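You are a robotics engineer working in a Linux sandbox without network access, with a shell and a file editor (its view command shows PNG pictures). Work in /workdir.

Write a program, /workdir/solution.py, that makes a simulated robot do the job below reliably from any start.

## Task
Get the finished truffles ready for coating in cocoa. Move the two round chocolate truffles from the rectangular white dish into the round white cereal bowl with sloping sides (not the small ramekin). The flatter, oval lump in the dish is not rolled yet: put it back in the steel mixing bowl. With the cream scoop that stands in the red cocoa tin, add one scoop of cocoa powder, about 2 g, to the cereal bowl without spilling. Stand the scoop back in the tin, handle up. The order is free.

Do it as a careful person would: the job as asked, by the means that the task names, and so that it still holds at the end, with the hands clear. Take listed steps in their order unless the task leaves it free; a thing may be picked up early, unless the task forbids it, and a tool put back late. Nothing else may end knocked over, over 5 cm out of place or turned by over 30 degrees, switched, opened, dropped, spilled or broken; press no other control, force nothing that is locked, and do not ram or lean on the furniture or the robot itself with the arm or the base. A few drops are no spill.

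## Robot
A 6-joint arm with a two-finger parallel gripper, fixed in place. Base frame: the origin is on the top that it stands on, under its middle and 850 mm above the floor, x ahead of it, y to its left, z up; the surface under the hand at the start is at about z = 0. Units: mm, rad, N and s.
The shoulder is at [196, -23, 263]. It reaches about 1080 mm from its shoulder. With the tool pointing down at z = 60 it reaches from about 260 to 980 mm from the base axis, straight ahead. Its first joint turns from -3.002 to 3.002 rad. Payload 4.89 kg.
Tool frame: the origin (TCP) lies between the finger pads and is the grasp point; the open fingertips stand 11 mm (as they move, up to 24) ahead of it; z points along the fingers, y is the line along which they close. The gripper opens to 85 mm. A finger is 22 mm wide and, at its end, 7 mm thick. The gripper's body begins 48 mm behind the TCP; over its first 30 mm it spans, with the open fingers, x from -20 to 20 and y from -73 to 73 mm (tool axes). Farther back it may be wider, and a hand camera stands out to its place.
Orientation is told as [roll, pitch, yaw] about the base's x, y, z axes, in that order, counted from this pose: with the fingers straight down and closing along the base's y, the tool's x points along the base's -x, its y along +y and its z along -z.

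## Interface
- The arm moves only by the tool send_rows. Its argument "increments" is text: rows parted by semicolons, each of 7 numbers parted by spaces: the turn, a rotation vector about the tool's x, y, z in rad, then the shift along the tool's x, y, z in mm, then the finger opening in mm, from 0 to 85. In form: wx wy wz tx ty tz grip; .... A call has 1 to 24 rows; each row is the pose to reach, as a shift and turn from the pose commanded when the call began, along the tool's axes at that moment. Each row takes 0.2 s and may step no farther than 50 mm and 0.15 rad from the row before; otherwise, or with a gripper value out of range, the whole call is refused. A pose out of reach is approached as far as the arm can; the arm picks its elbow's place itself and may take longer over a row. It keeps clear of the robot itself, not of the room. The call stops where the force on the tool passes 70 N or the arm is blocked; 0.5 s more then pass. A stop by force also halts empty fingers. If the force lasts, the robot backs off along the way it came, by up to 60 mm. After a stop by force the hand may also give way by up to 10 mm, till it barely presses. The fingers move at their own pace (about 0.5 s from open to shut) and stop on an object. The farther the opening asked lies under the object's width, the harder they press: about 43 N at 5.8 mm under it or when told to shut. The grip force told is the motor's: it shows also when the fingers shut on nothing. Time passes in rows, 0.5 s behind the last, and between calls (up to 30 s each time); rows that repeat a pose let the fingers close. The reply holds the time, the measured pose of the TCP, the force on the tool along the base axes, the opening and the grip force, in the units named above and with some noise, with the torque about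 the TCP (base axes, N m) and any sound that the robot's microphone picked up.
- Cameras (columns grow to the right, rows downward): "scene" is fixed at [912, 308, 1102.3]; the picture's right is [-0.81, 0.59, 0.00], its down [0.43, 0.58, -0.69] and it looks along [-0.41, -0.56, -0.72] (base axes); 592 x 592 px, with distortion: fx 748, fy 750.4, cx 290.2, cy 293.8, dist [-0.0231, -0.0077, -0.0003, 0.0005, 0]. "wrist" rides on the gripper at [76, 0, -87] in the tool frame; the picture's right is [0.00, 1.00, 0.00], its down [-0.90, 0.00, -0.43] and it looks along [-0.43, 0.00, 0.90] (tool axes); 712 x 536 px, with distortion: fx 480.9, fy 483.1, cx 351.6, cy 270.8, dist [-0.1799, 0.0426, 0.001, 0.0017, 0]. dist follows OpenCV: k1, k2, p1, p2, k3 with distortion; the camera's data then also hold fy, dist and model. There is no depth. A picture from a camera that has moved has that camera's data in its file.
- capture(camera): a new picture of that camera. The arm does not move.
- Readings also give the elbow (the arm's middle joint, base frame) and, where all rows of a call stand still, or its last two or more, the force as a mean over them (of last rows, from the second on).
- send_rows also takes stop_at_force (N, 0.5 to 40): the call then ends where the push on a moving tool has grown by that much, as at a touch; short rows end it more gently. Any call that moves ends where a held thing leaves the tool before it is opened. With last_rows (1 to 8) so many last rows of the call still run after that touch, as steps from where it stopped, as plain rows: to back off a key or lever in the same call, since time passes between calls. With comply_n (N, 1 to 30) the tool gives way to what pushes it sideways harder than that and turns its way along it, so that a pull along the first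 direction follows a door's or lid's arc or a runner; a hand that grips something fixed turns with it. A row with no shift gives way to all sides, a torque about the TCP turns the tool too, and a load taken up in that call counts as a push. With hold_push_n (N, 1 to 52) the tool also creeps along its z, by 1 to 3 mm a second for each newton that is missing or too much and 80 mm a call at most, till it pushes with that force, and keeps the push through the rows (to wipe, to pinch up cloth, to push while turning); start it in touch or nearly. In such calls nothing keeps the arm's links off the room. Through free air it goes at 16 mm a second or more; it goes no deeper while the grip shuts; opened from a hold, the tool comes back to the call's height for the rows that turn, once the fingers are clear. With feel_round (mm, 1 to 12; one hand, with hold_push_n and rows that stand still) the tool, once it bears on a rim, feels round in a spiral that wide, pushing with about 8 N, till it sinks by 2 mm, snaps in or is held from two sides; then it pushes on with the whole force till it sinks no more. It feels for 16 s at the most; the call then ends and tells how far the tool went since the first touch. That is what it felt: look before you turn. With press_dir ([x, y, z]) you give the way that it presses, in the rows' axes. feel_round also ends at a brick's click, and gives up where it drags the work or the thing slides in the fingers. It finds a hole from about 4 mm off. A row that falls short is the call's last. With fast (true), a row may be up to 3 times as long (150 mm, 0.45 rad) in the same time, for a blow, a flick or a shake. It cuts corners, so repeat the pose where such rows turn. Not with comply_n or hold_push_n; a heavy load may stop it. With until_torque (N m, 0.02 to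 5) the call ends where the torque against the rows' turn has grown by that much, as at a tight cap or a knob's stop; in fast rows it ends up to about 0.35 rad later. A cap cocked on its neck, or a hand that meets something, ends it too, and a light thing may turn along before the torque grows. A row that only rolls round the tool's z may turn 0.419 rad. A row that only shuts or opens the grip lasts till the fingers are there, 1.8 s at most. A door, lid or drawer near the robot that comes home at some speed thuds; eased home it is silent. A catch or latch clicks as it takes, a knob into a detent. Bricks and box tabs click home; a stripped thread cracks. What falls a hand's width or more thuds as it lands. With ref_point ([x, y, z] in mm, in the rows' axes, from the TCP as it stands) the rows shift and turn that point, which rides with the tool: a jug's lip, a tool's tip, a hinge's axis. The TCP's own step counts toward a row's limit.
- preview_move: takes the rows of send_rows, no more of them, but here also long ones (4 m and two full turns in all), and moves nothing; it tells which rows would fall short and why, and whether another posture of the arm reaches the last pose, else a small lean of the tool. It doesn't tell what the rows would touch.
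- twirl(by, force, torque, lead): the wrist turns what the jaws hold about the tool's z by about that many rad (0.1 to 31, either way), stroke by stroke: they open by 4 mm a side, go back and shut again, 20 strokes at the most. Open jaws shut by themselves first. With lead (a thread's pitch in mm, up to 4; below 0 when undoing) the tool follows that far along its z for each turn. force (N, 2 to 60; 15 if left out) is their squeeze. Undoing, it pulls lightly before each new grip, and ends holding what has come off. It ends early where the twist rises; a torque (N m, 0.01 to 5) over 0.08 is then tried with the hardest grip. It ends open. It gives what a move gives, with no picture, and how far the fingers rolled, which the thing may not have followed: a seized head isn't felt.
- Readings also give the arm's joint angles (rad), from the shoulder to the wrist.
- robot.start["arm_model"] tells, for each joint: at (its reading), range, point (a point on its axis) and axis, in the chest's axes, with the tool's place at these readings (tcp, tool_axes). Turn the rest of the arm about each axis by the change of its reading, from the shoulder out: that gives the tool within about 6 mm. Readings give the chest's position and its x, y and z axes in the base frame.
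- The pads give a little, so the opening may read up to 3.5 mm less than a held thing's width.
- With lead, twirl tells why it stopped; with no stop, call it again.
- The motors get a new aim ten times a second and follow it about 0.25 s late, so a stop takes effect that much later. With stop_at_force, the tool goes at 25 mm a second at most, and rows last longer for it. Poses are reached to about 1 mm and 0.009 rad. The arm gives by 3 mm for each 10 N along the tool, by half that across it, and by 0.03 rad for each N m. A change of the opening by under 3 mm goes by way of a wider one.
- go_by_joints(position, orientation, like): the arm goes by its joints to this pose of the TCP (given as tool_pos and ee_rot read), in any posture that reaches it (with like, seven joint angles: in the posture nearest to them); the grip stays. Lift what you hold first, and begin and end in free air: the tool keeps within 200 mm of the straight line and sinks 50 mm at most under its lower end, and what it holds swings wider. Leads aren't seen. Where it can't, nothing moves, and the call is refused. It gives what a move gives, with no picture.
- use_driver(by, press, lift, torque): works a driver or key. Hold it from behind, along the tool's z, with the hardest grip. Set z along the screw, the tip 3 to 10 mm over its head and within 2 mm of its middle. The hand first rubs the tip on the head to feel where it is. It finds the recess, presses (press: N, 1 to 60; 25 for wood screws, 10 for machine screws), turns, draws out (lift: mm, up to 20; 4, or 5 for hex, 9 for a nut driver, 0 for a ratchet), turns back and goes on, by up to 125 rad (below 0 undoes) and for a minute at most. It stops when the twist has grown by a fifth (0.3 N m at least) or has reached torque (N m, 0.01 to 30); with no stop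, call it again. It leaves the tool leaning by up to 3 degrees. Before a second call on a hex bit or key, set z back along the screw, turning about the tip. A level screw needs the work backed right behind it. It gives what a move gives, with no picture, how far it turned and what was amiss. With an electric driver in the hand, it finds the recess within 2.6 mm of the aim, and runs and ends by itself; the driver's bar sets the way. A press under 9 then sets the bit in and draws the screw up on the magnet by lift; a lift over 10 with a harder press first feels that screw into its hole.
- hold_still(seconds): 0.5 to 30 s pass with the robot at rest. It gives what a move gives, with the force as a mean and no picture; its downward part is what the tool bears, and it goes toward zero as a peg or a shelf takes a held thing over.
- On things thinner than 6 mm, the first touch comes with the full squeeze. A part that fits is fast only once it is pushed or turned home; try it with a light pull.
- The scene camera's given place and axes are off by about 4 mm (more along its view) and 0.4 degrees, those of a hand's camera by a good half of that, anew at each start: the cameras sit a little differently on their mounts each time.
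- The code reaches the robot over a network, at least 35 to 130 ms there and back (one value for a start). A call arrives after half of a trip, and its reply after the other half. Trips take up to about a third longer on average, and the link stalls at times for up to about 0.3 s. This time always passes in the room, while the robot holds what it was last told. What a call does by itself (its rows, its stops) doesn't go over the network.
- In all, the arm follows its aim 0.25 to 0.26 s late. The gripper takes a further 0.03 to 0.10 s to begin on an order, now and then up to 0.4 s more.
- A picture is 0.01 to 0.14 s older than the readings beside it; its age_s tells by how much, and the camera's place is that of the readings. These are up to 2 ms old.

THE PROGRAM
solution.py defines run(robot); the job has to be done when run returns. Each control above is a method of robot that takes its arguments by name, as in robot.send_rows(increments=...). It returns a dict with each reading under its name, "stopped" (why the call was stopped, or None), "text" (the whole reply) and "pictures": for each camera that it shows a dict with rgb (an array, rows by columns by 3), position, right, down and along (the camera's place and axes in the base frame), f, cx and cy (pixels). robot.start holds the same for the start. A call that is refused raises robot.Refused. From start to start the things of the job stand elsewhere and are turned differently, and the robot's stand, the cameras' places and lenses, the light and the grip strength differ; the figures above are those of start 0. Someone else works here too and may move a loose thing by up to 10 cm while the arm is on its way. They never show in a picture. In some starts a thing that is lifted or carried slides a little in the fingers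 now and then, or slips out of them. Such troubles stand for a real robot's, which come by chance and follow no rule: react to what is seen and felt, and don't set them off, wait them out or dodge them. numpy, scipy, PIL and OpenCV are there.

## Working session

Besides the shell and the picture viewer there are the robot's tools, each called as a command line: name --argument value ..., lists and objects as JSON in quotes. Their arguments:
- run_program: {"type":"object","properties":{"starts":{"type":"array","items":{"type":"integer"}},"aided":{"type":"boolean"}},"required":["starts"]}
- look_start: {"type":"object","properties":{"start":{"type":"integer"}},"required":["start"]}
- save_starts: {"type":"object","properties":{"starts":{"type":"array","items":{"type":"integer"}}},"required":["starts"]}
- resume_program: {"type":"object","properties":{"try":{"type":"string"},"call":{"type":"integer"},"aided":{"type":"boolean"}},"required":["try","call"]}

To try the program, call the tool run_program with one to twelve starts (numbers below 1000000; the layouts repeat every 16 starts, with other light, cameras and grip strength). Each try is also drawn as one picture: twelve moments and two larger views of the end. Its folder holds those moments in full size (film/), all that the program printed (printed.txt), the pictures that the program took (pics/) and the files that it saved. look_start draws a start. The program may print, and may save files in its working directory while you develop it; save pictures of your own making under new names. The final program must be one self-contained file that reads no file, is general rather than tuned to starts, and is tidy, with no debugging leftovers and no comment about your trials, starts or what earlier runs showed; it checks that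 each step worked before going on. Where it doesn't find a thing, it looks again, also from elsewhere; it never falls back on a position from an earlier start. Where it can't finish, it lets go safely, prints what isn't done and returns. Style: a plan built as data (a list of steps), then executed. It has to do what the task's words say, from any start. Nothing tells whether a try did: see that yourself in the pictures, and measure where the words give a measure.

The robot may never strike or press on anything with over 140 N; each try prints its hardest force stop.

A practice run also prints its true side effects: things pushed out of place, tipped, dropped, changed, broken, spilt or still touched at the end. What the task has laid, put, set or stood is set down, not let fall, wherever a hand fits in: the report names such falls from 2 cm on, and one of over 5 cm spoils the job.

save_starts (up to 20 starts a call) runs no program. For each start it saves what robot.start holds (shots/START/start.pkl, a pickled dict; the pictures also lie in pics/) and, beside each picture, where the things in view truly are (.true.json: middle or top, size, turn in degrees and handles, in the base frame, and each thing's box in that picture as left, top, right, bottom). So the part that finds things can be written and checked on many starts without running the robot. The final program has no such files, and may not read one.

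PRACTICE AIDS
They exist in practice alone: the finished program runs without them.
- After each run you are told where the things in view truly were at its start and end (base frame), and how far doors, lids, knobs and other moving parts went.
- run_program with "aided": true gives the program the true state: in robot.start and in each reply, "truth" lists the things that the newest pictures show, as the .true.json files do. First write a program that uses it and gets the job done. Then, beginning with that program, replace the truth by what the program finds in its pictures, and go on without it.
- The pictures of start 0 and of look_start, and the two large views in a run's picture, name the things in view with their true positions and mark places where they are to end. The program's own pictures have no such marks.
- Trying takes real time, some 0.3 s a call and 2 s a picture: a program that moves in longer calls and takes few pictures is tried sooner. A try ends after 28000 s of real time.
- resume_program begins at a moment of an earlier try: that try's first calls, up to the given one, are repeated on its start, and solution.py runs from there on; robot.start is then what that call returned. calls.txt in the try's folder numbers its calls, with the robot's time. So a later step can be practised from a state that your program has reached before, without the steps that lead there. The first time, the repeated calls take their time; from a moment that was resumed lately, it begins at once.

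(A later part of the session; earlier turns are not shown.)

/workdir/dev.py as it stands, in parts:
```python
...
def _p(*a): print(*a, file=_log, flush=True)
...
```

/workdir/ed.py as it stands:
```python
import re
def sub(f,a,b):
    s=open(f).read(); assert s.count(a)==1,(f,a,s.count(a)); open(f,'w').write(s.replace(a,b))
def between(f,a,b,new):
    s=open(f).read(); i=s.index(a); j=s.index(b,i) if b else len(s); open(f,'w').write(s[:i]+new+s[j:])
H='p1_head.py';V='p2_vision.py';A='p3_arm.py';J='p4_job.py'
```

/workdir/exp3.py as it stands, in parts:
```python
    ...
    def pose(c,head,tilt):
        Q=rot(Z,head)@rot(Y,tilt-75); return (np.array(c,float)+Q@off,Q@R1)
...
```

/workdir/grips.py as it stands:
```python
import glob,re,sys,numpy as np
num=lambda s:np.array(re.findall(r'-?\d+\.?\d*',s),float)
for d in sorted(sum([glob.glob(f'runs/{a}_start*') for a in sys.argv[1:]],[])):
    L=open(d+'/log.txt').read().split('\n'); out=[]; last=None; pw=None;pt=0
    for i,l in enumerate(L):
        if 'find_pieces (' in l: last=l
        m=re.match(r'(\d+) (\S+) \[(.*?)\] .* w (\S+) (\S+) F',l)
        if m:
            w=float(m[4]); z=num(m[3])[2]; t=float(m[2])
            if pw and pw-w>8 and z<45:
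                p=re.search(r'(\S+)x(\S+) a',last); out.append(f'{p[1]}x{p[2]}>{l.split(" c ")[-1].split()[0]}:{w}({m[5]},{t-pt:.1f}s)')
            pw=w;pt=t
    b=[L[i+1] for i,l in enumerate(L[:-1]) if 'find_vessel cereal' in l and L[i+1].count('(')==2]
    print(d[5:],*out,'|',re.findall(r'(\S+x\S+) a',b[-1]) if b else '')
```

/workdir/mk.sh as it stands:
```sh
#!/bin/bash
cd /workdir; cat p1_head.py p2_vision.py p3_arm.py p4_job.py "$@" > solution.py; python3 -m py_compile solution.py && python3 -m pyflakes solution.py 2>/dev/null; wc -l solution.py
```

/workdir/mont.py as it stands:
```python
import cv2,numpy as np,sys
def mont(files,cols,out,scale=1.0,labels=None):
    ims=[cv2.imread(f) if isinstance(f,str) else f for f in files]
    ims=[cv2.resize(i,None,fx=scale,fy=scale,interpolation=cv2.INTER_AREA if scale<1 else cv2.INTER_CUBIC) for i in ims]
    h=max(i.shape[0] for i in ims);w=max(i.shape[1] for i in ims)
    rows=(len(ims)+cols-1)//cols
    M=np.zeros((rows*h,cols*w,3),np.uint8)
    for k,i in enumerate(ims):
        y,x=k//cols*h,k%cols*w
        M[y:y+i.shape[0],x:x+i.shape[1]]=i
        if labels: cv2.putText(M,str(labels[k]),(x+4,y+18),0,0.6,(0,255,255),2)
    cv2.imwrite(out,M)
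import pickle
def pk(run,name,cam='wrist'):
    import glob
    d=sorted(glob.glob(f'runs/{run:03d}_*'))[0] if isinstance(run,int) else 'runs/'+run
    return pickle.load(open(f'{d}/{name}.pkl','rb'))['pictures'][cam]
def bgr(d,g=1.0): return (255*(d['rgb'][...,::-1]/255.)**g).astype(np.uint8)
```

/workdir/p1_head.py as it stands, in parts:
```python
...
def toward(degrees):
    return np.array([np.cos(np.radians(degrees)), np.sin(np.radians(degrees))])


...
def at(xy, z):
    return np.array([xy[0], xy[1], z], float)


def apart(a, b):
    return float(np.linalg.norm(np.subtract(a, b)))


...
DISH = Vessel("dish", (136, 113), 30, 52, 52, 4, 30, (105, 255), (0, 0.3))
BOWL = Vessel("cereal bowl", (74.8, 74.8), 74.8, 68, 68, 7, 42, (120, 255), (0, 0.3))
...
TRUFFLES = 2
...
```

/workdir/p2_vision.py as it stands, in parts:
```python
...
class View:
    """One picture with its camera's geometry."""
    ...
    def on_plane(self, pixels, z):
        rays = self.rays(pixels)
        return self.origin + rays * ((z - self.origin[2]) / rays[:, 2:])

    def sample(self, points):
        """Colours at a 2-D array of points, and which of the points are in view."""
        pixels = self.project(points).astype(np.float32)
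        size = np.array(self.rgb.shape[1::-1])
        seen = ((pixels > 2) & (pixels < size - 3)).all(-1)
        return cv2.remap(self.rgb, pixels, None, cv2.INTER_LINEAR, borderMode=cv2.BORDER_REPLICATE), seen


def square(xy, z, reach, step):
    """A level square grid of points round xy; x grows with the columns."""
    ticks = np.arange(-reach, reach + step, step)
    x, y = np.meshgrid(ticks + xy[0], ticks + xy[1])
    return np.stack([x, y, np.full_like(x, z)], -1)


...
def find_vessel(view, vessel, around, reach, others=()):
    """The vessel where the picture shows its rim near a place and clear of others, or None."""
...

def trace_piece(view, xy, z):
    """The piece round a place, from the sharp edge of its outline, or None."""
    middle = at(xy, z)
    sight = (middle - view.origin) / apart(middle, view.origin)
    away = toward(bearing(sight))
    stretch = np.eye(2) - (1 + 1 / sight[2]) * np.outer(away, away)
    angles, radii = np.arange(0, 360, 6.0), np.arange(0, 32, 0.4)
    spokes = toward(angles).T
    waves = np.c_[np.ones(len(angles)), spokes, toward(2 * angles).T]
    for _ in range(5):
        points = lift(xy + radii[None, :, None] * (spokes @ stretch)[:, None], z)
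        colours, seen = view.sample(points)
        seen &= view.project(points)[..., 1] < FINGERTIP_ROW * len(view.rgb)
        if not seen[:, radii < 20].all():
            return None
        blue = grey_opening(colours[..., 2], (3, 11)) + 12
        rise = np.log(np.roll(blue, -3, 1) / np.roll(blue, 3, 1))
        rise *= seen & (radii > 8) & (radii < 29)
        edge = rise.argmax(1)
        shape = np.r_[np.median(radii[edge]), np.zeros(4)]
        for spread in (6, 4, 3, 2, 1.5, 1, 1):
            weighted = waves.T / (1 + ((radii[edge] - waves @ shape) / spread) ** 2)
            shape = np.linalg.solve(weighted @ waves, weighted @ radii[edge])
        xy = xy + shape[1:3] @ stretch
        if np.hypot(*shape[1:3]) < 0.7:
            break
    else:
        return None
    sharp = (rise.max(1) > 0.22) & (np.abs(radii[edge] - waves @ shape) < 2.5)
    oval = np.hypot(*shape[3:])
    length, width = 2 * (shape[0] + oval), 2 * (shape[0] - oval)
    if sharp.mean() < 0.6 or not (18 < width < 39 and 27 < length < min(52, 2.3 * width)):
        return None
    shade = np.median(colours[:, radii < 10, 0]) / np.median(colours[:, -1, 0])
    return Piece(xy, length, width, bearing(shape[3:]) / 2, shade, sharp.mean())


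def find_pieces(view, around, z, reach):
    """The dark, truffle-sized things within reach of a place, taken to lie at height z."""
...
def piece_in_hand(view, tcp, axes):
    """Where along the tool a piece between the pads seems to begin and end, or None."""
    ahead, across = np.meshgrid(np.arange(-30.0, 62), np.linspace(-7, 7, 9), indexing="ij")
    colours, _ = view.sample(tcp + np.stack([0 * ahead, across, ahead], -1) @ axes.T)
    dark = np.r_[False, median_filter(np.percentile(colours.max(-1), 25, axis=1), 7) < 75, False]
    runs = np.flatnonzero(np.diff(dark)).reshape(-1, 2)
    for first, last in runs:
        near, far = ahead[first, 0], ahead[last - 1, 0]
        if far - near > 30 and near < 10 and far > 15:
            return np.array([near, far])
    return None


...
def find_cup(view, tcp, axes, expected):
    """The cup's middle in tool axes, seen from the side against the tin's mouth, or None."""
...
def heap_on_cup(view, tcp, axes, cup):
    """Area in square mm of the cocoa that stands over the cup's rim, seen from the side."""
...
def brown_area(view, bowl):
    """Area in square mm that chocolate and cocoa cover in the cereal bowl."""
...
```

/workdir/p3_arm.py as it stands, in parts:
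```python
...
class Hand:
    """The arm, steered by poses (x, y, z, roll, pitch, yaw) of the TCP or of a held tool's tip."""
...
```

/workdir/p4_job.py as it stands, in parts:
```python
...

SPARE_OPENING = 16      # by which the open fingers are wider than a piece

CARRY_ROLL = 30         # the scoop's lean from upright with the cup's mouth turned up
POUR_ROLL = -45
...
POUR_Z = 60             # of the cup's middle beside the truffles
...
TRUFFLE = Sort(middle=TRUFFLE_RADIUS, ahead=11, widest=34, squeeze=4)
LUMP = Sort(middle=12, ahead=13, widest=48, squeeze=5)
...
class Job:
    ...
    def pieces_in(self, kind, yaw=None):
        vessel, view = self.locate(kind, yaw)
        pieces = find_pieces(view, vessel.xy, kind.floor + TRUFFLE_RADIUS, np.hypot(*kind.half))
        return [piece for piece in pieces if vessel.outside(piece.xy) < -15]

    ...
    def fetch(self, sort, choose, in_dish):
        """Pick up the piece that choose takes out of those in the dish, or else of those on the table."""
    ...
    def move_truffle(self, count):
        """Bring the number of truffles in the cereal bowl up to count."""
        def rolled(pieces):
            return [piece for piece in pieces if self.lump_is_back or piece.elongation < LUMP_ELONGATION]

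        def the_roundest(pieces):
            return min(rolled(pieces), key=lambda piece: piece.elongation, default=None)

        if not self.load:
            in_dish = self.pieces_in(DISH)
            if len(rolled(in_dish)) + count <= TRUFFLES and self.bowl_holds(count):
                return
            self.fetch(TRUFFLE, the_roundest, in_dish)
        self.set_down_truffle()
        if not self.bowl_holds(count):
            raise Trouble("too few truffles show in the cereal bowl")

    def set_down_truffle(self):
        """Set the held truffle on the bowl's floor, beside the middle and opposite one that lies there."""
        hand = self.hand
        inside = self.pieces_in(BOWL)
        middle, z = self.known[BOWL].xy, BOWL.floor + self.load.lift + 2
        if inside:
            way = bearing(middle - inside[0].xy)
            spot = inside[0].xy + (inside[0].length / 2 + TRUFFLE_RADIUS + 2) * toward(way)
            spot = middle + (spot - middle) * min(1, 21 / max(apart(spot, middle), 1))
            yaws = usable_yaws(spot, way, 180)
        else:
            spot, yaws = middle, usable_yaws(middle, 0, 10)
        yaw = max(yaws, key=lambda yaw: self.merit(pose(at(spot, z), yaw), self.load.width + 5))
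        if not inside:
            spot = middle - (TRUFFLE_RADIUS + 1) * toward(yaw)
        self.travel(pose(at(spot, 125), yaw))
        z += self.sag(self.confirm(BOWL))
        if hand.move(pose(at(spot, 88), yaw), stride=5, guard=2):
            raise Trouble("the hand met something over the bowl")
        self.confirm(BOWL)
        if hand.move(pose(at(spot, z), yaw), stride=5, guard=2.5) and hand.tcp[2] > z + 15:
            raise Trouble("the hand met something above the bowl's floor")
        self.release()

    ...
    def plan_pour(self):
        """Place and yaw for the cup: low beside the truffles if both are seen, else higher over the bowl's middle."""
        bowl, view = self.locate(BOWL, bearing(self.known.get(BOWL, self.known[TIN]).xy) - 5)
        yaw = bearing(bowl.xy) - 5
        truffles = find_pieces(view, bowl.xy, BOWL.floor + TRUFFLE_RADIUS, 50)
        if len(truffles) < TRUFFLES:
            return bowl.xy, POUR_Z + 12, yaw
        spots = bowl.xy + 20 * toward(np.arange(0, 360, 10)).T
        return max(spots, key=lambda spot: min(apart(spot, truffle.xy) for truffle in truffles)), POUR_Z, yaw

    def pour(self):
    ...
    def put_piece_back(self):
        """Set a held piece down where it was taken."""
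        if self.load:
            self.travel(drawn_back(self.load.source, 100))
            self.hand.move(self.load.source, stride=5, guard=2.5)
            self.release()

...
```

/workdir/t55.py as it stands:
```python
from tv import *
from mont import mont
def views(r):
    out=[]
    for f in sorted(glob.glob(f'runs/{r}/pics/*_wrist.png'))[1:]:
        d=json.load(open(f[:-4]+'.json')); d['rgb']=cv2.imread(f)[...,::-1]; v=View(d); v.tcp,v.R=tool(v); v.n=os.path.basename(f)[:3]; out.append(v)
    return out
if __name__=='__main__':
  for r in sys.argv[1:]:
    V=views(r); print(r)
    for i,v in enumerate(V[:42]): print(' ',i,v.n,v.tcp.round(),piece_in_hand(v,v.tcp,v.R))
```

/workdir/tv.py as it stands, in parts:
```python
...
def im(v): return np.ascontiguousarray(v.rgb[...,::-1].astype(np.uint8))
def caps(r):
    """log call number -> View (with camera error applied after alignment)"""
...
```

resume_program --try "044_start1001" --call 39

```text
start 1001: the program ran to its end; ended at 66 s after 4 calls; force stops 0; side effects: none; picture: runs/048_start1001/film.png
truly, at the start (base frame, mm): chocolate truffle middle [688.0, -488.0, 20.0]; cereal bowl middle [635.0, -264.0, 34.0], turned -164.0 degrees; chocolate truffle middle [683.0, -538.0, 21.0]; truffle mix lump middle [633.0, -586.0, 16.0]; steel mixing bowl middle [320.0, -583.0, 55.0], turned 89.0 degrees; cream scoop middle [507.0, -100.0, 96.0], turned 180.0 degrees; red cocoa tin middle [530.0, -100.0, 74.0], turned -90.0 degrees; wooden spatula middle [366.0, -199.0, 85.0], turned 10.0 degrees; food processor bowl middle [333.0, -211.0, 73.0], turned -155.0 degrees
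truly, at the end (base frame, mm): chocolate truffle middle [688.0, -488.0, 20.0]; cereal bowl middle [635.0, -264.0, 34.0], turned -164.0 degrees; chocolate truffle middle [684.0, -538.0, 21.0]; truffle mix lump middle [315.0, -576.0, 40.0]; steel mixing bowl middle [320.0, -583.0, 55.0], turned 89.0 degrees; cream scoop middle [507.0, -100.0, 96.0], turned 180.0 degrees; red cocoa tin middle [530.0, -100.0, 74.0], turned -90.0 degrees; white ceramic dish middle [637.0, -574.0, 26.0], turned -92.0 degrees; chocolate truffle mix middle [317.0, -581.0, 16.0]
25.4 1.4 63.2 None
[(np.float64(35.2), np.float64(27.0))]
```

```bash
cd /workdir && for r in 042 043 044; do echo -n "$r tips: "; for d in runs/${r}_*; do echo -n "$(( $(grep -c hold_still $d/calls.txt) - 1 )) "; done; echo; done; cat > t58.py <<'E'
from t55 import *
o=[];lab=[]
for d in sorted(glob.glob(f'runs/{sys.argv[1]}_start*'),key=lambda d:int(d.split('start')[1])):
    v=views(d[5:])[-1]; b=find_vessel(v,BOWL,v.tcp[:2],120)
    ps=find_pieces(v,b.xy,23,50)
    o.append(np.ascontiguousarray((255*(v.sample(square(b.xy,16,62,0.45))[0]/255)**0.75)[::-1,:,::-1].astype(np.uint8)))
    lab.append(d.split('start')[1]+' '+' '.join('%.0fx%.0f'%(p.length,p.width) for p in ps))
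mont(o,4,'v/a.png',1.0,lab)
E
python3 t58.py 044
```

```text
042 tips: 1 2 3 2 0 5 1 0 1 2 6 5 
043 tips: 4 2 0 3 4 4 6 1 1 2 4 0 
044 tips: 6 5 5 4 6 6 3 6 5 2 6 4 
```

View /workdir/v/a.png

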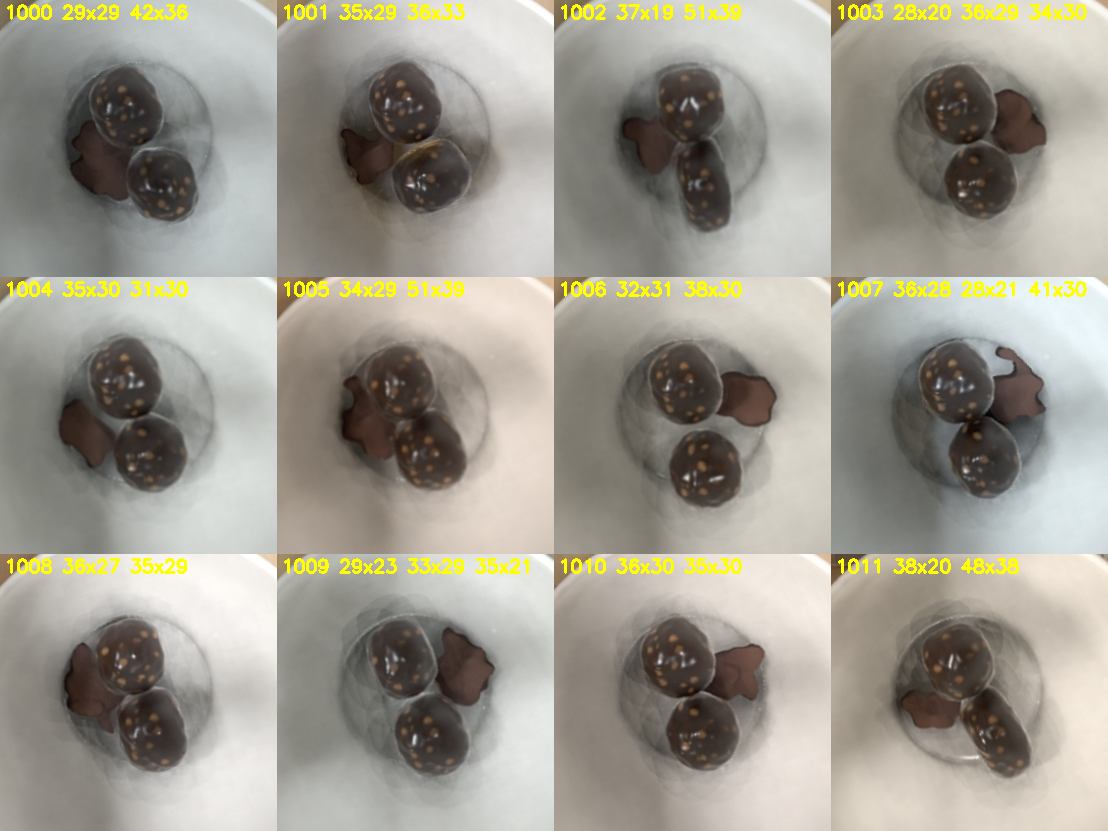

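```bash
cd /workdir && cat > t59.py <<'E'
from t55 import *
o=[];lab=[]
for d in sorted(glob.glob(f'runs/{sys.argv[1]}_start*'),key=lambda d:int(d.split('start')[1])):
    V=views(d[5:]); hs=[]; ims=[]
    for v in V:
        roll=np.degrees(np.arccos(-v.R[2,2]))
        if 325<v.tcp[2]<345 and 10<roll<20:
            c=find_cup(v,v.tcp,v.R,np.array([1,1.1,162.]))
            hs.append(None if c is None else int(heap_on_cup(v,v.tcp,v.R,c))); ims.append(im(v)[140:250,300:410])
    A=[]
    for v in V:
        if 190<v.tcp[2]<205 and v.tcp[0]>500 and v.R[2,2]<-0.99:
            b=find_vessel(v,BOWL,v.tcp[:2],60)
            if b: A.append(int(brown_area(v,b)))
    print(d[5:],hs,A[-2:]); o+=[ims[0],ims[-2]]
mont(o[::2]+o[1::2],len(o)//2,'v/a.png')
E
python3 t59.py 044
```

```text
044_start1000 [203, 158, 171, 185, 191, 211, 207, 208, 0] [1279, 2195]
044_start1001 [171, 198, 165, 182, 184, 79, 90, 0] [1568, 2179]
044_start1002 [125, 109, 117, 131, 136, 93, 94, 0] [1299, 1931]
044_start1003 [163, 167, 178, 159, 103, 103, 0] [1434, 2005]
044_start1004 [185, 142, 147, 157, 169, 180, 101, 100, 0] [1459, 2102]
044_start1005 [126, 141, 141, 148, 171, 171, 181, 176, 0] [1512, 2182]
044_start1006 [178, 195, 142, 130, 125, 0] [1468, 1956]
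044_start1007 [151, 163, 178, 175, 144, 161, 148, 149, 0] [2018, 2357]
044_start1008 [97, 118, 128, 142, 148, 120, 121, 0] [1467, 2173]
044_start1009 [145, 181, 128, 130, 0] [1280, 1928]
044_start1010 [95, 103, 120, 133, 138, 162, 169, 173, 0] [1484, 1989]
044_start1011 [140, 151, 159, 149, 51, 46, 0] [1285, 1819]/workdir/t59.py:6: RuntimeWarning: invalid value encountered in arccos
  roll=np.degrees(np.arccos(-v.R[2,2]))
```

View /workdir/v/a.png

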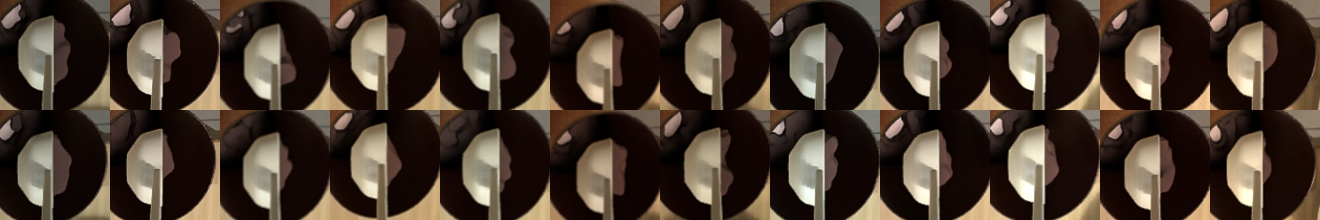

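```bash
cd /workdir && cat > t60.py <<'E'
from t55 import *
D=pickle.load(open('v/inhand.pkl','rb')); ahead=np.arange(-30.0,62); L=[]
for r,k,res,early,col,p in D:
    dark=np.r_[False,median_filter(np.percentile(col.max(-1),25,axis=1),7)<75,False]
    for a,b in np.flatnonzero(np.diff(dark)).reshape(-1,2):
        n,f=ahead[a],ahead[b-1]
        if f-n>30 and n<10 and f>15: L.append((f-n,n,f,bool(early),r,k)); break
print(sorted(L)[:6]); print('near max',sorted(l[1] for l in L)[-6:],'far min',sorted(l[2] for l in L)[:6])
for v in views('044_start1011'):
    if v.n=='055': print(piece_in_hand(v,v.tcp,v.R))
E
python3 t60.py
```

```text
[(np.float64(38.0), np.float64(6.0), np.float64(44.0), False, '039_start215', 47), (np.float64(40.0), np.float64(5.0), np.float64(45.0), False, '036_start213', 19), (np.float64(50.0), np.float64(-13.0), np.float64(37.0), False, '037_start301', 44), (np.float64(50.0), np.float64(-13.0), np.float64(37.0), False, '037_start301', 48), (np.float64(50.0), np.float64(-10.0), np.float64(40.0), False, '041_start205', 67), (np.float64(50.0), np.float64(-10.0), np.float64(40.0), False, '041_start205', 104)]
near max [np.float64(-4.0), np.float64(-4.0), np.float64(-3.0), np.float64(-1.0), np.float64(5.0), np.float64(6.0)] far min [np.float64(37.0), np.float64(37.0), np.float64(39.0), np.float64(39.0), np.float64(39.0), np.float64(39.0)]
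None
```

```bash
cd /workdir && python3 - <<'E'
from ed import *
sub(V,"if far - near > 30 and near < 10","if far - near > 35 and near < 10")
sub(V,'''def trace_piece(view, xy, z):''','''def freest_spot(middle, radius, pieces):
    """The place on a circle that is farthest from the pieces."""
    spots = middle + radius * toward(np.arange(0, 360, 10)).T
    return max(spots, key=lambda spot: min((apart(spot, piece.xy) for piece in pieces), default=0))


def trace_piece(view, xy, z):''')
sub(J,'''        spots = bowl.xy + 20 * toward(np.arange(0, 360, 10)).T
        return max(spots, key=lambda spot: min(apart(spot, truffle.xy) for truffle in truffles)), POUR_Z, yaw
''','''        return freest_spot(bowl.xy, 20, truffles), POUR_Z, yaw
''')
sub(J,'''SPARE_OPENING = 16      # by which the open fingers are wider than a piece
''','''SPARE_OPENING = 16      # by which the open fingers are wider than a piece
FLAT_WIDTH = 27         # a truffle narrower than this has been pressed out of round
''')
sub(J,'''            self.fetch(TRUFFLE, the_roundest, in_dish)
        self.set_down_truffle()
''','''            self.fetch(TRUFFLE, the_roundest, in_dish)
            if self.load.width < FLAT_WIDTH:
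                self.lay_in_the_open(in_dish)
                self.fetch(TRUFFLE, the_roundest, self.pieces_in(DISH))
        self.set_down_truffle()
''')
sub(J,'''    def set_down_truffle(self):''','''    def lay_in_the_open(self, pieces):
        """Set a flat truffle down away from the dish's wall, so that a grip from end to end can round it again."""
        spot = freest_spot(self.known[DISH].xy, 40, pieces)
        self.load.source = pose(at(spot, DISH.floor + self.load.lift), self.hand.pose[5])
        self.put_piece_back()

    def set_down_truffle(self):''')
E
cat > dev_squash.py <<'E'

_pick, _done = Job.pick, []
def _squashing_pick(job, piece, others, floor, sort):
    hand = job.hand
    case = int(job.robot.start['pictures']['scene']['f'] * 10) % 3
    def grip(opening):
        fresh = piece.elongation < 1.15 if sort is TRUFFLE else not _done
        if fresh and (sort is LUMP and case != 0 or sort is TRUFFLE and _done.count(TRUFFLE) < 2 and (case != 1 or piece.xy[0] > 686)):
            _done.append(sort); _p('SQUASH'); Hand.grip(hand, opening - 5.5)
        Hand.grip(hand, opening)
    hand.grip = grip
    try: _pick(job, piece, others, floor, sort)
    finally: del hand.grip
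Job.pick = _squashing_pick
PLAN = PLAN[:5] + [PLAN[6], PLAN[5]]
E
./mk.sh dev.py dev_squash.py
```

```text
1211 solution.py
```

run_program --starts '[200,201,202,203,204,205,206,207]'

```text
start 200: the program ran to its end; ended at 220 s after 155 calls; force stops 0; side effects: none; picture: runs/049_start200/film.png
truly, at the start (base frame, mm): chocolate truffle middle [688.0, -537.0, 20.0]; cereal bowl middle [612.0, -327.0, 34.0], turned -156.0 degrees; chocolate truffle middle [683.0, -587.0, 21.0]; truffle mix lump middle [633.0, -636.0, 16.0]; steel mixing bowl middle [247.0, -613.0, 55.0], turned 6.0 degrees; cream scoop middle [507.0, -150.0, 96.0], turned 180.0 degrees; red cocoa tin middle [530.0, -150.0, 74.0], turned -90.0 degrees; chocolate truffle mix middle [249.0, -610.0, 17.0]; food processor bowl middle [333.0, -261.0, 73.0], turned -155.0 degrees; wooden spatula middle [367.0, -249.0, 85.0], turned 10.0 degrees
truly, at the end (base frame, mm): chocolate truffle middle [605.0, -309.0, 23.0]; cereal bowl middle [612.0, -327.0, 34.0], turned -156.0 degrees; chocolate truffle middle [614.0, -356.0, 23.0]; truffle mix lump middle [236.0, -613.0, 38.0]; steel mixing bowl middle [247.0, -613.0, 55.0], turned 6.0 degrees; cream scoop middle [507.0, -150.0, 96.0], turned 180.0 degrees; red cocoa tin middle [530.0, -150.0, 74.0], turned -90.0 degrees; wooden spatula middle [367.0, -249.0, 85.0], turned 10.0 degrees; food processor bowl middle [333.0, -261.0, 73.0], turned -155.0 degrees; white ceramic dish middle [637.0, -624.0, 26.0], turned -91.0 degrees
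move the first truffle to the cereal bowl: the piece is not in the fingers
move the first truffle to the cereal bowl: the piece is not in the fingers
move the second truffle to the cereal bowl: the hand met something above the bowl's floor
All done.

start 201: the program ran to its end; ended at 217 s after 153 calls; force stops 0; side effects: none; picture: runs/049_start201/film.png
truly, at the start (base frame, mm): chocolate truffle middle [688.0, -487.0, 20.0]; cereal bowl middle [635.0, -264.0, 34.0], turned -164.0 degrees; chocolate truffle middle [683.0, -537.0, 21.0]; truffle mix lump middle [633.0, -586.0, 16.0]; steel mixing bowl middle [320.0, -583.0, 55.0], turned 89.0 degrees; cream scoop middle [507.0, -100.0, 96.0], turned 180.0 degrees; red cocoa tin middle [530.0, -100.0, 74.0], turned -90.0 degrees; wooden spatula middle [367.0, -199.0, 85.0], turned 10.0 degrees; food processor bowl middle [333.0, -211.0, 73.0], turned -155.0 degrees; chocolate truffle mix middle [317.0, -581.0, 17.0]
truly, at the end (base frame, mm): chocolate truffle middle [641.0, -281.0, 24.0]; cereal bowl middle [635.0, -264.0, 34.0], turned -164.0 degrees; chocolate truffle middle [629.0, -247.0, 24.0]; steel mixing bowl middle [320.0, -583.0, 55.0], turned 89.0 degrees; cream scoop middle [507.0, -100.0, 96.0], turned 180.0 degrees; red cocoa tin middle [530.0, -100.0, 74.0], turned -90.0 degrees; wooden spatula middle [367.0, -199.0, 85.0], turned 10.0 degrees; food processor bowl middle [333.0, -211.0, 73.0], turned -155.0 degrees; white ceramic dish middle [637.0, -574.0, 26.0], turned -91.0 degrees
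put the lump back in the mixing bowl: the piece is not in the fingers
put the lump back in the mixing bowl: it is not to be seen
move the second truffle to the cereal bowl: the piece is not in the fingers
All done.

start 202: the program ran to its end; ended at 196 s after 137 calls; force stops 0; side effects: none; picture: runs/049_start202/film.png
truly, at the start (base frame, mm): chocolate truffle middle [688.0, -538.0, 20.0]; cereal bowl middle [615.0, -355.0, 34.0], turned 13.0 degrees; chocolate truffle middle [683.0, -588.0, 21.0]; truffle mix lump middle [633.0, -636.0, 16.0]; steel mixing bowl middle [283.0, -599.0, 55.0], turned 97.0 degrees; cream scoop middle [507.0, -150.0, 96.0], turned 180.0 degrees; red cocoa tin middle [530.0, -150.0, 74.0], turned -90.0 degrees; wooden spatula middle [366.0, -249.0, 85.0], turned 10.0 degrees; food processor bowl middle [333.0, -261.0, 73.0], turned -155.0 degrees; sponge middle [330.0, 0.0, 16.0]
truly, at the end (base frame, mm): chocolate truffle middle [625.0, -373.0, 23.0]; cereal bowl middle [616.0, -356.0, 34.0], turned 15.0 degrees; chocolate truffle middle [612.0, -341.0, 24.0]; truffle mix lump middle [277.0, -586.0, 38.0]; steel mixing bowl middle [283.0, -599.0, 55.0], turned 97.0 degrees; cream scoop middle [507.0, -150.0, 96.0], turned 180.0 degrees; red cocoa tin middle [530.0, -150.0, 74.0], turned -90.0 degrees; white ceramic dish middle [637.0, -624.0, 26.0], turned -92.0 degrees; wooden spatula middle [366.0, -249.0, 85.0], turned 10.0 degrees; food processor bowl middle [333.0, -261.0, 73.0], turned -155.0 degrees; chocolate truffle mix middle [280.0, -598.0, 16.0]
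put the lump back in the mixing bowl: the piece is not in the fingers
move the second truffle to the cereal bowl: the piece is not in the fingers
All done.

start 203: the program ran to its end; ended at 193 s after 137 calls; force stops 0; side effects: none; picture: runs/049_start203/film.png
truly, at the start (base frame, mm): chocolate truffle middle [688.0, -437.0, 20.0]; cereal bowl middle [667.0, -243.0, 34.0], turned 84.0 degrees; chocolate truffle middle [683.0, -487.0, 21.0]; truffle mix lump middle [633.0, -536.0, 16.0]; steel mixing bowl middle [285.0, -509.0, 55.0], turned -75.0 degrees; cream scoop middle [507.0, -50.0, 96.0], turned 180.0 degrees; red cocoa tin middle [530.0, -50.0, 74.0], turned -90.0 degrees; cocoa tin top [530.0, -50.0, 4.0], turned -90.0 degrees; wooden spatula middle [367.0, -149.0, 85.0], turned 10.0 degrees; food processor bowl middle [333.0, -161.0, 73.0], turned -155.0 degrees
truly, at the end (base frame, mm): chocolate truffle middle [675.0, -260.0, 23.0]; cereal bowl middle [667.0, -244.0, 34.0], turned 85.0 degrees; chocolate truffle middle [661.0, -226.0, 24.0]; truffle mix lump middle [287.0, -504.0, 39.0]; steel mixing bowl middle [285.0, -509.0, 55.0], turned -75.0 degrees; cream scoop middle [507.0, -50.0, 96.0], turned 180.0 degrees; red cocoa tin middle [530.0, -50.0, 74.0], turned -90.0 degrees; white ceramic dish middle [637.0, -524.0, 26.0], turned -91.0 degrees; wooden spatula middle [367.0, -149.0, 85.0], turned 10.0 degrees; food processor bowl middle [333.0, -161.0, 73.0], turned -155.0 degrees
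put the lump back in the mixing bowl: the piece is not in the fingers
move the first truffle to the cereal bowl: the piece is not in the fingers
All done.

start 204: the program ran to its end; ended at 216 s after 154 calls; force stops 0; side effects: none; picture: runs/049_start204/film.png
truly, at the start (base frame, mm): chocolate truffle middle [688.0, -487.0, 20.0]; cereal bowl middle [587.0, -306.0, 34.0], turned -104.0 degrees; chocolate truffle middle [683.0, -537.0, 21.0]; truffle mix lump middle [633.0, -586.0, 16.0]; steel mixing bowl middle [298.0, -585.0, 55.0], turned -70.0 degrees; cream scoop middle [507.0, -100.0, 96.0], turned 180.0 degrees; red cocoa tin middle [530.0, -100.0, 74.0], turned -90.0 degrees; cocoa tin top [530.0, -100.0, 4.0], turned -90.0 degrees; wooden spatula middle [367.0, -199.0, 85.0], turned 10.0 degrees; sponge middle [330.0, 50.0, 16.0]; food processor bowl middle [333.0, -211.0, 73.0], turned -155.0 degrees
truly, at the end (base frame, mm): chocolate truffle middle [594.0, -322.0, 23.0]; cereal bowl middle [587.0, -306.0, 34.0], turned -104.0 degrees; chocolate truffle middle [580.0, -289.0, 24.0]; truffle mix lump middle [294.0, -583.0, 39.0]; steel mixing bowl middle [298.0, -585.0, 55.0], turned -70.0 degrees; cream scoop middle [507.0, -100.0, 96.0], turned 180.0 degrees; red cocoa tin middle [530.0, -100.0, 74.0], turned -90.0 degrees; wooden spatula middle [367.0, -199.0, 85.0], turned 10.0 degrees; food processor bowl middle [333.0, -211.0, 73.0], turned -155.0 degrees; white ceramic dish middle [637.0, -574.0, 26.0], turned -91.0 degrees; chocolate truffle mix middle [301.0, -586.0, 16.0]
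put the lump back in the mixing bowl: the piece is not in the fingers
move the first truffle to the cereal bowl: the piece is not in the fingers
move the first truffle to the cereal bowl: the piece is not in the fingers
All done.

start 205: the program ran to its end; ended at 196 s after 138 calls; force stops 0; side effects: none; picture: runs/049_start205/film.png
truly, at the start (base frame, mm): chocolate truffle middle [688.0, -488.0, 20.0]; cereal bowl middle [597.0, -264.0, 34.0], turned 133.0 degrees; chocolate truffle middle [683.0, -538.0, 21.0]; truffle mix lump middle [633.0, -586.0, 16.0]; steel mixing bowl middle [313.0, -552.0, 55.0], turned -67.0 degrees; cream scoop middle [507.0, -100.0, 96.0], turned 180.0 degrees; red cocoa tin middle [530.0, -100.0, 74.0], turned -90.0 degrees; cocoa tin top [530.0, -100.0, 4.0], turned -90.0 degrees; wooden spatula middle [366.0, -199.0, 85.0], turned 10.0 degrees
truly, at the end (base frame, mm): chocolate truffle middle [566.0, -356.0, 24.0]; cereal bowl middle [560.0, -338.0, 34.0], turned 132.0 degrees; chocolate truffle middle [556.0, -323.0, 24.0]; truffle mix lump middle [312.0, -564.0, 36.0]; steel mixing bowl middle [313.0, -552.0, 55.0], turned -67.0 degrees; cream scoop middle [507.0, -100.0, 96.0], turned 180.0 degrees; red cocoa tin middle [530.0, -100.0, 74.0], turned -90.0 degrees; wooden spatula middle [366.0, -199.0, 85.0], turned 10.0 degrees; white ceramic dish middle [637.0, -574.0, 26.0], turned -92.0 degrees; food processor bowl middle [333.0, -211.0, 73.0], turned -155.0 degrees; chocolate truffle mix middle [316.0, -553.0, 16.0]
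put the lump back in the mixing bowl: the piece is not in the fingers
move the second truffle to the cereal bowl: the piece is not in the fingers
All done.

start 206: the program ran to its end; ended at 385 s after 273 calls; force stops 0; side effects: none; picture: runs/049_start206/film.png
truly, at the start (base frame, mm): chocolate truffle middle [688.0, -487.0, 20.0]; cereal bowl middle [571.0, -263.0, 34.0], turned 99.0 degrees; chocolate truffle middle [683.0, -537.0, 21.0]; truffle mix lump middle [633.0, -586.0, 16.0]; steel mixing bowl middle [316.0, -599.0, 55.0], turned -101.0 degrees; cream scoop middle [507.0, -100.0, 96.0], turned 180.0 degrees; red cocoa tin middle [530.0, -100.0, 74.0], turned -90.0 degrees; wooden spatula middle [367.0, -199.0, 85.0], turned 10.0 degrees; food processor bowl middle [333.0, -211.0, 73.0], turned -155.0 degrees
truly, at the end (base frame, mm): chocolate truffle middle [564.0, -247.0, 24.0]; cereal bowl middle [571.0, -263.0, 34.0], turned 99.0 degrees; chocolate truffle middle [683.0, -538.0, 22.0]; truffle mix lump middle [323.0, -602.0, 38.0]; steel mixing bowl middle [316.0, -599.0, 55.0], turned -101.0 degrees; cream scoop middle [507.0, -100.0, 96.0], turned 180.0 degrees; red cocoa tin middle [530.0, -100.0, 74.0], turned -90.0 degrees; wooden spatula middle [367.0, -199.0, 85.0], turned 10.0 degrees; food processor bowl middle [333.0, -211.0, 73.0], turned -155.0 degrees; white ceramic dish middle [637.0, -574.0, 26.0], turned -91.0 degrees; sponge middle [330.0, 50.0, 16.0]
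put the lump back in the mixing bowl: the piece is not in the fingers
move the first truffle to the cereal bowl: the piece is not in the fingers
move the first truffle to the cereal bowl: the piece is not in the fingers
move the second truffle to the cereal bowl: it is not to be seen
move the second truffle to the cereal bowl: it is not to be seen
move the second truffle to the cereal bowl: it is not to be seen
move the second truffle to the cereal bowl: it is not to be seen
move the second truffle to the cereal bowl: it is not to be seen
Not done: move the second truffle to the cereal bowl

start 207: the program ran to its end; ended at 220 s after 157 calls; force stops 0; side effects: none; picture: runs/049_start207/film.png
truly, at the start (base frame, mm): chocolate truffle middle [688.0, -488.0, 20.0]; cereal bowl middle [647.0, -324.0, 34.0], turned -80.0 degrees; chocolate truffle middle [683.0, -538.0, 21.0]; truffle mix lump middle [633.0, -586.0, 16.0]; steel mixing bowl middle [165.0, -553.0, 55.0], turned 97.0 degrees; cream scoop middle [507.0, -100.0, 96.0], turned 180.0 degrees; red cocoa tin middle [530.0, -100.0, 74.0], turned -90.0 degrees; cocoa tin top [530.0, -100.0, 4.0], turned -90.0 degrees; chocolate truffle mix middle [162.0, -552.0, 17.0]
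truly, at the end (base frame, mm): chocolate truffle middle [639.0, -308.0, 23.0]; cereal bowl middle [647.0, -325.0, 34.0], turned -81.0 degrees; chocolate truffle middle [654.0, -343.0, 24.0]; truffle mix lump middle [142.0, -540.0, 38.0]; steel mixing bowl middle [165.0, -553.0, 55.0], turned 97.0 degrees; cream scoop middle [507.0, -100.0, 96.0], turned 180.0 degrees; red cocoa tin middle [530.0, -100.0, 74.0], turned -90.0 degrees; white ceramic dish middle [637.0, -574.0, 26.0], turned -92.0 degrees; wooden spatula middle [366.0, -199.0, 85.0], turned 10.0 degrees; food processor bowl middle [333.0, -211.0, 73.0], turned -155.0 degrees
put the lump back in the mixing bowl: the piece is not in the fingers
move the first truffle to the cereal bowl: the piece is not in the fingers
move the first truffle to the cereal bowl: the piece is not in the fingers
All done.
```

```bash
cd /workdir; python3 grips.py 049 | sed 's/([0-9.]*,[0-9.]*s)//g' | cut -c1-230; cat > t61.py <<'E'
from t55 import *
o=[];lab=[]
for d in sorted(glob.glob(f'runs/{sys.argv[1]}_start*'),key=lambda d:int(d.split('start')[1])):
    v=views(d[5:])[-1]; b=find_vessel(v,BOWL,v.tcp[:2],120)
    o.append(np.ascontiguousarray((255*(v.sample(square(b.xy,16,55,0.5))[0]/255)**0.75)[::-1,:,::-1].astype(np.uint8))); lab.append(d.split('start')[1])
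for r,i in [a.split(':') for a in sys.argv[2:]]:
    C=caps(r); ks=[k for k,v in C.items() if any('find_vessel dish' in x and 'None' not in x for x in v.res)]; v=C[ks[int(i)]]
    xy=np.array(v.res[0].split('[')[1].split(']')[0].split(),float)
    o.append(np.ascontiguousarray((255*(v.sample(square(xy+[25,40],16,88,0.8))[0]/255)**0.75)[::-1,:,::-1].astype(np.uint8))); lab.append(f'{r[9:]} dish {ks[int(i)]}'); print(r,ks[int(i)],v.res)
mont(o,6,'v/a.png',1.0,lab)
E
python3 t61.py 049 049_start206:-1 049_start201:1
```

```text
049_start200 43.8x29.8>24.8:25.5 32.0x30.9>21.5:19.4 32.8x31.5>21.6:19.2 34.9x22.0>17.0:16.6 41.0x20.1>16.1:15.8 39.7x27.0>30.0:30.4 | ['38.4x30.5', '44.2x22.2']
049_start201 44.1x30.2>19.7:19.3 46.4x20.6>14.9:16.2 31.9x31.0>27.0:27.1 33.2x32.3>22.8:21.7 36.2x24.0>19.7:20.4 39.0x28.1>30.0:28.2 | ['32.4x26.6', '33.8x29.6']
049_start202 43.9x30.0>19.5:21.1 46.0x22.6>16.9:18.0 31.8x30.9>27.0:25.7 33.1x32.3>22.9:23.8 36.4x26.0>21.3:22.6 37.5x29.8>30.0:29.1 | ['32.9x27.0', '32.2x26.4']
049_start203 44.1x30.0>19.5:19.9 46.5x21.5>15.8:15.8 32.9x31.7>22.3:22.9 32.1x30.9>26.2:24.8 36.0x24.8>20.8:21.2 38.8x28.5>30.0:28.4 | ['31.5x26.5', '33.9x25.1']
049_start204 43.7x29.7>19.2:20.8 45.8x23.7>18.0:18.7 32.4x31.5>22.2:23.1 31.7x30.7>20.6:21.6 36.3x24.9>19.5:20.9 34.8x27.2>30.0:28.7 39.2x27.9>30.0:30.1 | ['32.6x24.1', '33.6x26.4']
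049_start205 44.1x30.0>19.5:19.9 45.3x20.6>14.9:15.3 31.7x30.9>27.0:27.7 32.7x32.1>22.6:21.5 36.6x23.9>19.2:19.7 39.5x27.4>30.0:29.2 | ['32.7x28.1', '32.2x29.4']
049_start206 44.5x30.1>19.6:19.7 46.7x20.6>14.9:16.1 33.5x31.9>22.5:23.0 31.6x30.9>20.7:20.4 36.7x25.0>19.6:20.6 39.1x28.1>30.0:28.1 | 
049_start207 44.0x30.0>19.5:19.8 45.1x21.4>15.7:17.2 31.7x30.8>21.3:22.4 33.1x31.9>21.9:22.1 34.1x24.7>19.5:20.7 36.7x24.6>20.6:21.1 36.5x27.6>30.0:29.5 | ['38.6x21.5', '33.8x21.3']
049_start206 271 ['find_vessel dish [ 637.  -574.5] s0.999', 'find_pieces']
049_start201 26 ['find_vessel dish [ 637.1 -574.9] s1.000', 'find_pieces ([ 683.5 -539. ] 33.0x31.1 a76 s0.29) ([ 688.9 -488.8] 34.4x32.9 a59 s0.39)']
```

View /workdir/v/a.png

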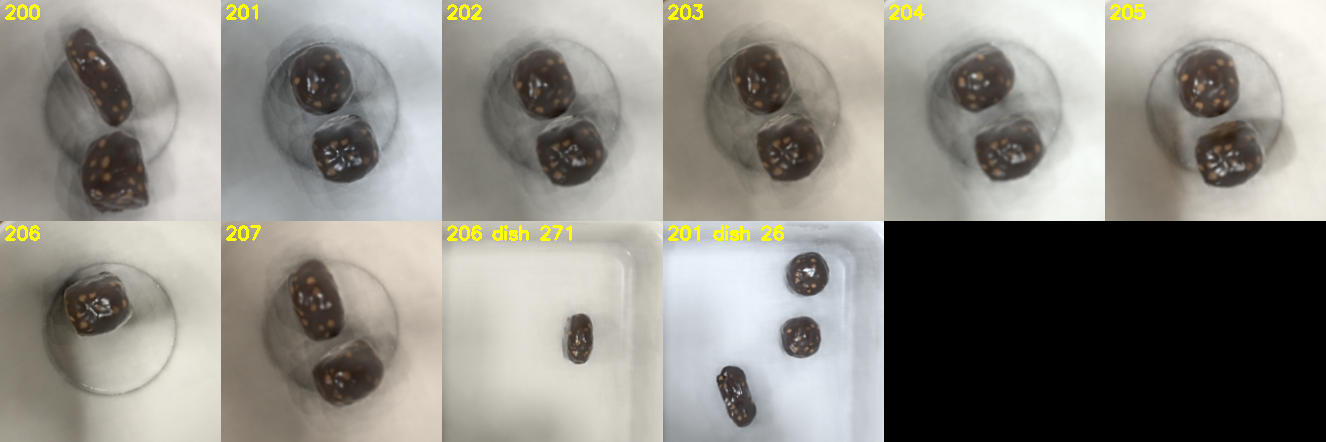

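```bash
cd /workdir && cat > t62.py <<'E'
from tv import *
import re
# collect looks of the dish, the bowl and the table with their logged results
out=[]
for d in sorted(glob.glob('runs/049_*')+glob.glob('runs/045_*')):
    r=d[5:]; C=caps(r); nstray=0
    for k,v in C.items():
        for i,res in enumerate(v.res):
            if not res.startswith('find_pieces'): continue
            if i and 'find_vessel' in v.res[i-1] and 'None' not in v.res[i-1]:
                xy=np.array(v.res[i-1].split('[')[1].split(']')[0].split(),float); kind=DISH if 'dish' in v.res[i-1] else BOWL
                a=(xy,kind.floor+16,np.hypot(*kind.half),kind.name)
            elif v.tcp[2]<160: a=(v.tcp[:2]+v.R[:2,2]*114,19,15,'near')
            else:
                nstray+=1
                if nstray>6: continue
                a=(v.on_plane([[351,150]],0)[0,:2],16,220,'stray')
            v.rgb=v.rgb.astype(np.uint8); out.append((r,k,v.__dict__.copy(),a))
pickle.dump(out,open('/tmp/looks.pkl','wb')); print(len(out))
E
python3 t62.py; cat > t63.py <<'E'
from tv import *
from multiprocessing import Pool
D=pickle.load(open('/tmp/looks.pkl','rb'))
def one(i):
    r,k,d,a=D[i]; v=View.__new__(View); v.__dict__=dict(d); v.rgb=v.rgb.astype(np.float32)
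    ps=find_pieces(v,*a[:3])
    if a[3]=='stray': ps=[p for p in ps if p.shade<0.42 and p.fit>0.8]
    if a[3]=='cereal bowl': ps=[p for p in ps if apart(p.xy,a[0])<60]
    if a[3]=='dish': ps=[p for p in ps if (np.abs(p.xy-a[0])<[98,121]).all()]
    return [(*p.xy.round(1).tolist(),round(float(p.length),1),round(float(p.width),1),round(float(p.fit),2)) for p in sorted(ps,key=lambda p:p.xy[1])]
with Pool() as P: R=P.map(one,range(len(D)))
json.dump(R,open(f'/tmp/{sys.argv[1]}.json','w'))
if len(sys.argv)>2:
    B=json.load(open(f'/tmp/{sys.argv[2]}.json')); dd=[]
    for (r,k,_,a),x,y in zip(D,B,R):
        if len(x)!=len(y): print(r[4:],k,a[3],len(x),'->',len(y),[q for q in y if all(apart(q[:2],p[:2])>8 for p in x)],'lost',[q for q in x if all(apart(q[:2],p[:2])>8 for p in y)])
        elif x: dd+=[np.r_[np.subtract(q,p),p[2]/p[3]] for p,q in zip(x,y)]
    dd=np.array(dd)
    for lo,hi in ((1,1.2),(1.2,1.6),(1.6,3)):
        m=(dd[:,-1]>=lo)&(dd[:,-1]<hi); print(lo,m.sum(),dd[m,:5].mean(0).round(2),np.abs(dd[m,:5]).max(0).round(2))
E
time python3 t63.py old
python3 - <<'E'
from ed import *
sub(V,"(radii > 8) & (radii < 29)","(radii > 6) & (radii < 29)")
sub(V,"not (18 < width < 39 and 27 < length < min(52, 2.3 * width))","not (14 < width < 39 and 27 < length < 54 and length * width > 600)")
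E
python3 t63.py new old
```

```text
209
start200 91 dish 1 -> 2 [(604.3, -651.1, 36.9, 16.3, 0.97)] lost []
start200 114 cereal bowl 0 -> 1 [(597.0, -324.1, 46.8, 37.5, 0.6)] lost []
start200 138 cereal bowl 0 -> 1 [(603.3, -308.4, 40.5, 14.9, 0.7)] lost []
start200 149 cereal bowl 1 -> 2 [(604.4, -307.7, 42.1, 14.5, 0.75)] lost []
start201 26 dish 2 -> 3 [(632.7, -585.1, 46.3, 19.8, 0.98)] lost []
start201 30 stray 2 -> 3 [(632.6, -585.9, 46.7, 19.9, 1.0)] lost []
start206 87 dish 1 -> 2 [(683.6, -540.0, 38.2, 16.7, 0.98)] lost []
start206 111 dish 1 -> 2 [(684.0, -539.8, 38.0, 16.2, 0.98)] lost []
start206 136 dish 0 -> 1 [(683.4, -540.0, 37.9, 16.7, 1.0)] lost []
start206 144 stray 0 -> 1 [(682.3, -541.3, 36.6, 17.0, 0.97)] lost []
start206 146 stray 0 -> 1 [(682.5, -540.8, 37.2, 16.7, 1.0)] lost []
start206 163 dish 0 -> 1 [(683.6, -540.1, 38.0, 16.0, 0.98)] lost []
start206 190 dish 0 -> 1 [(683.7, -540.1, 38.0, 16.7, 0.98)] lost []
start206 217 dish 0 -> 1 [(683.7, -540.0, 38.2, 16.3, 0.98)] lost []
start206 244 dish 0 -> 1 [(683.7, -540.0, 38.0, 16.7, 0.98)] lost []
start206 271 dish 0 -> 1 [(683.8, -539.9, 38.2, 16.7, 0.98)] lost []
1 127 [-0.   -0.    0.04 -0.01 -0.  ] [0.2  0.2  1.   0.8  0.05]
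1.2 72 [ 0.04 -0.12  0.25 -0.06  0.  ] [ 2.8   8.3  16.4   3.5   0.13]
1.6 41 [ 0.02  0.06  0.03 -0.08  0.01] [0.4  2.1  4.1  1.6  0.12]
real	0m20.073s
user	0m31.973s
sys	0m1.316s
```

```bash
cd /workdir && cat > t64.py <<'E'
import json,pickle,sys,numpy as np
D=pickle.load(open('/tmp/looks.pkl','rb')); A,B=(json.load(open(f'/tmp/{n}.json')) for n in sys.argv[1:3])
for (r,k,_,a),x,y in zip(D,A,B):
    if len(x)==len(y):
        for p,q in zip(x,y):
            if np.abs(np.subtract(p,q)).max()>1.5: print(r[4:],k,a[3],p,q)
E
python3 t64.py old new; python3 - <<'E'
from ed import *
sub(V,"(radii > 6) & (radii < 29)","(radii > 7) & (radii < 29)")
sub(V,"27 < length < 54 and","27 < length < 52 and")
E
python3 t63.py new2 old | cut -c1-110 | grep -v start206; python3 t64.py old new2
```

```text
start200 116 dish [604.4, -653.4, 32.7, 18.0, 0.85] [604.6, -651.3, 36.8, 16.4, 0.97]
start201 36 stray [630.5, -577.4, 31.3, 22.8, 0.85] [633.3, -585.7, 47.7, 19.3, 0.98]
start200 91 dish 1 -> 2 [(604.3, -651.6, 36.6, 16.6, 0.97)] lost []
start200 114 cereal bowl 0 -> 1 [(596.8, -323.7, 46.5, 37.1, 0.6)] lost []
start200 138 cereal bowl 0 -> 1 [(604.4, -310.3, 43.2, 14.3, 0.72)] lost []
start200 149 cereal bowl 1 -> 2 [(604.6, -307.8, 41.9, 14.4, 0.75)] lost []
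start201 26 dish 2 -> 3 [(632.7, -585.1, 46.3, 19.8, 0.98)] lost []
start201 30 stray 2 -> 3 [(632.6, -585.9, 46.7, 19.9, 1.0)] lost []
1 127 [-0.01 -0.01  0.02 -0.01 -0.  ] [0.2  0.3  1.   0.9  0.05]
1.2 72 [ 0.04 -0.11  0.24 -0.04  0.  ] [ 2.8   8.3  16.4   3.5   0.13]
1.6 41 [ 0.03  0.04 -0.02 -0.06  0.  ] [0.6  2.2  3.9  1.6  0.12]
start200 116 dish [604.4, -653.4, 32.7, 18.0, 0.85] [604.6, -651.2, 36.6, 16.4, 0.97]
start201 36 stray [630.5, -577.4, 31.3, 22.8, 0.85] [633.3, -585.7, 47.7, 19.3, 0.98]
```

```bash
cd /workdir && python3 - <<'E'
from ed import *
sub(V,"length * width > 600","length * width > 520")
sub(J,'''            if self.load.width < FLAT_WIDTH:
                self.lay_in_the_open(in_dish)
                self.fetch(TRUFFLE, the_roundest, self.pieces_in(DISH))
''','''            for _ in range(TRUFFLES):
                if self.load.width < FLAT_WIDTH:
                    self.lay_in_the_open(in_dish)
                    in_dish = self.pieces_in(DISH)
                    self.fetch(TRUFFLE, the_roundest, in_dish)
''')
E
python3 t63.py new3 new2 | cut -c1-150; ./mk.sh dev.py dev_squash.py
```

```text
1 133 [0. 0. 0. 0. 0.] [0. 0. 0. 0. 0.]
1.2 74 [0. 0. 0. 0. 0.] [0. 0. 0. 0. 0.]
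1.6 56 [ 0.07 -0.11 -0.09  0.01  0.  ] [3.8  6.7  5.6  1.5  0.13]
1213 solution.py
```

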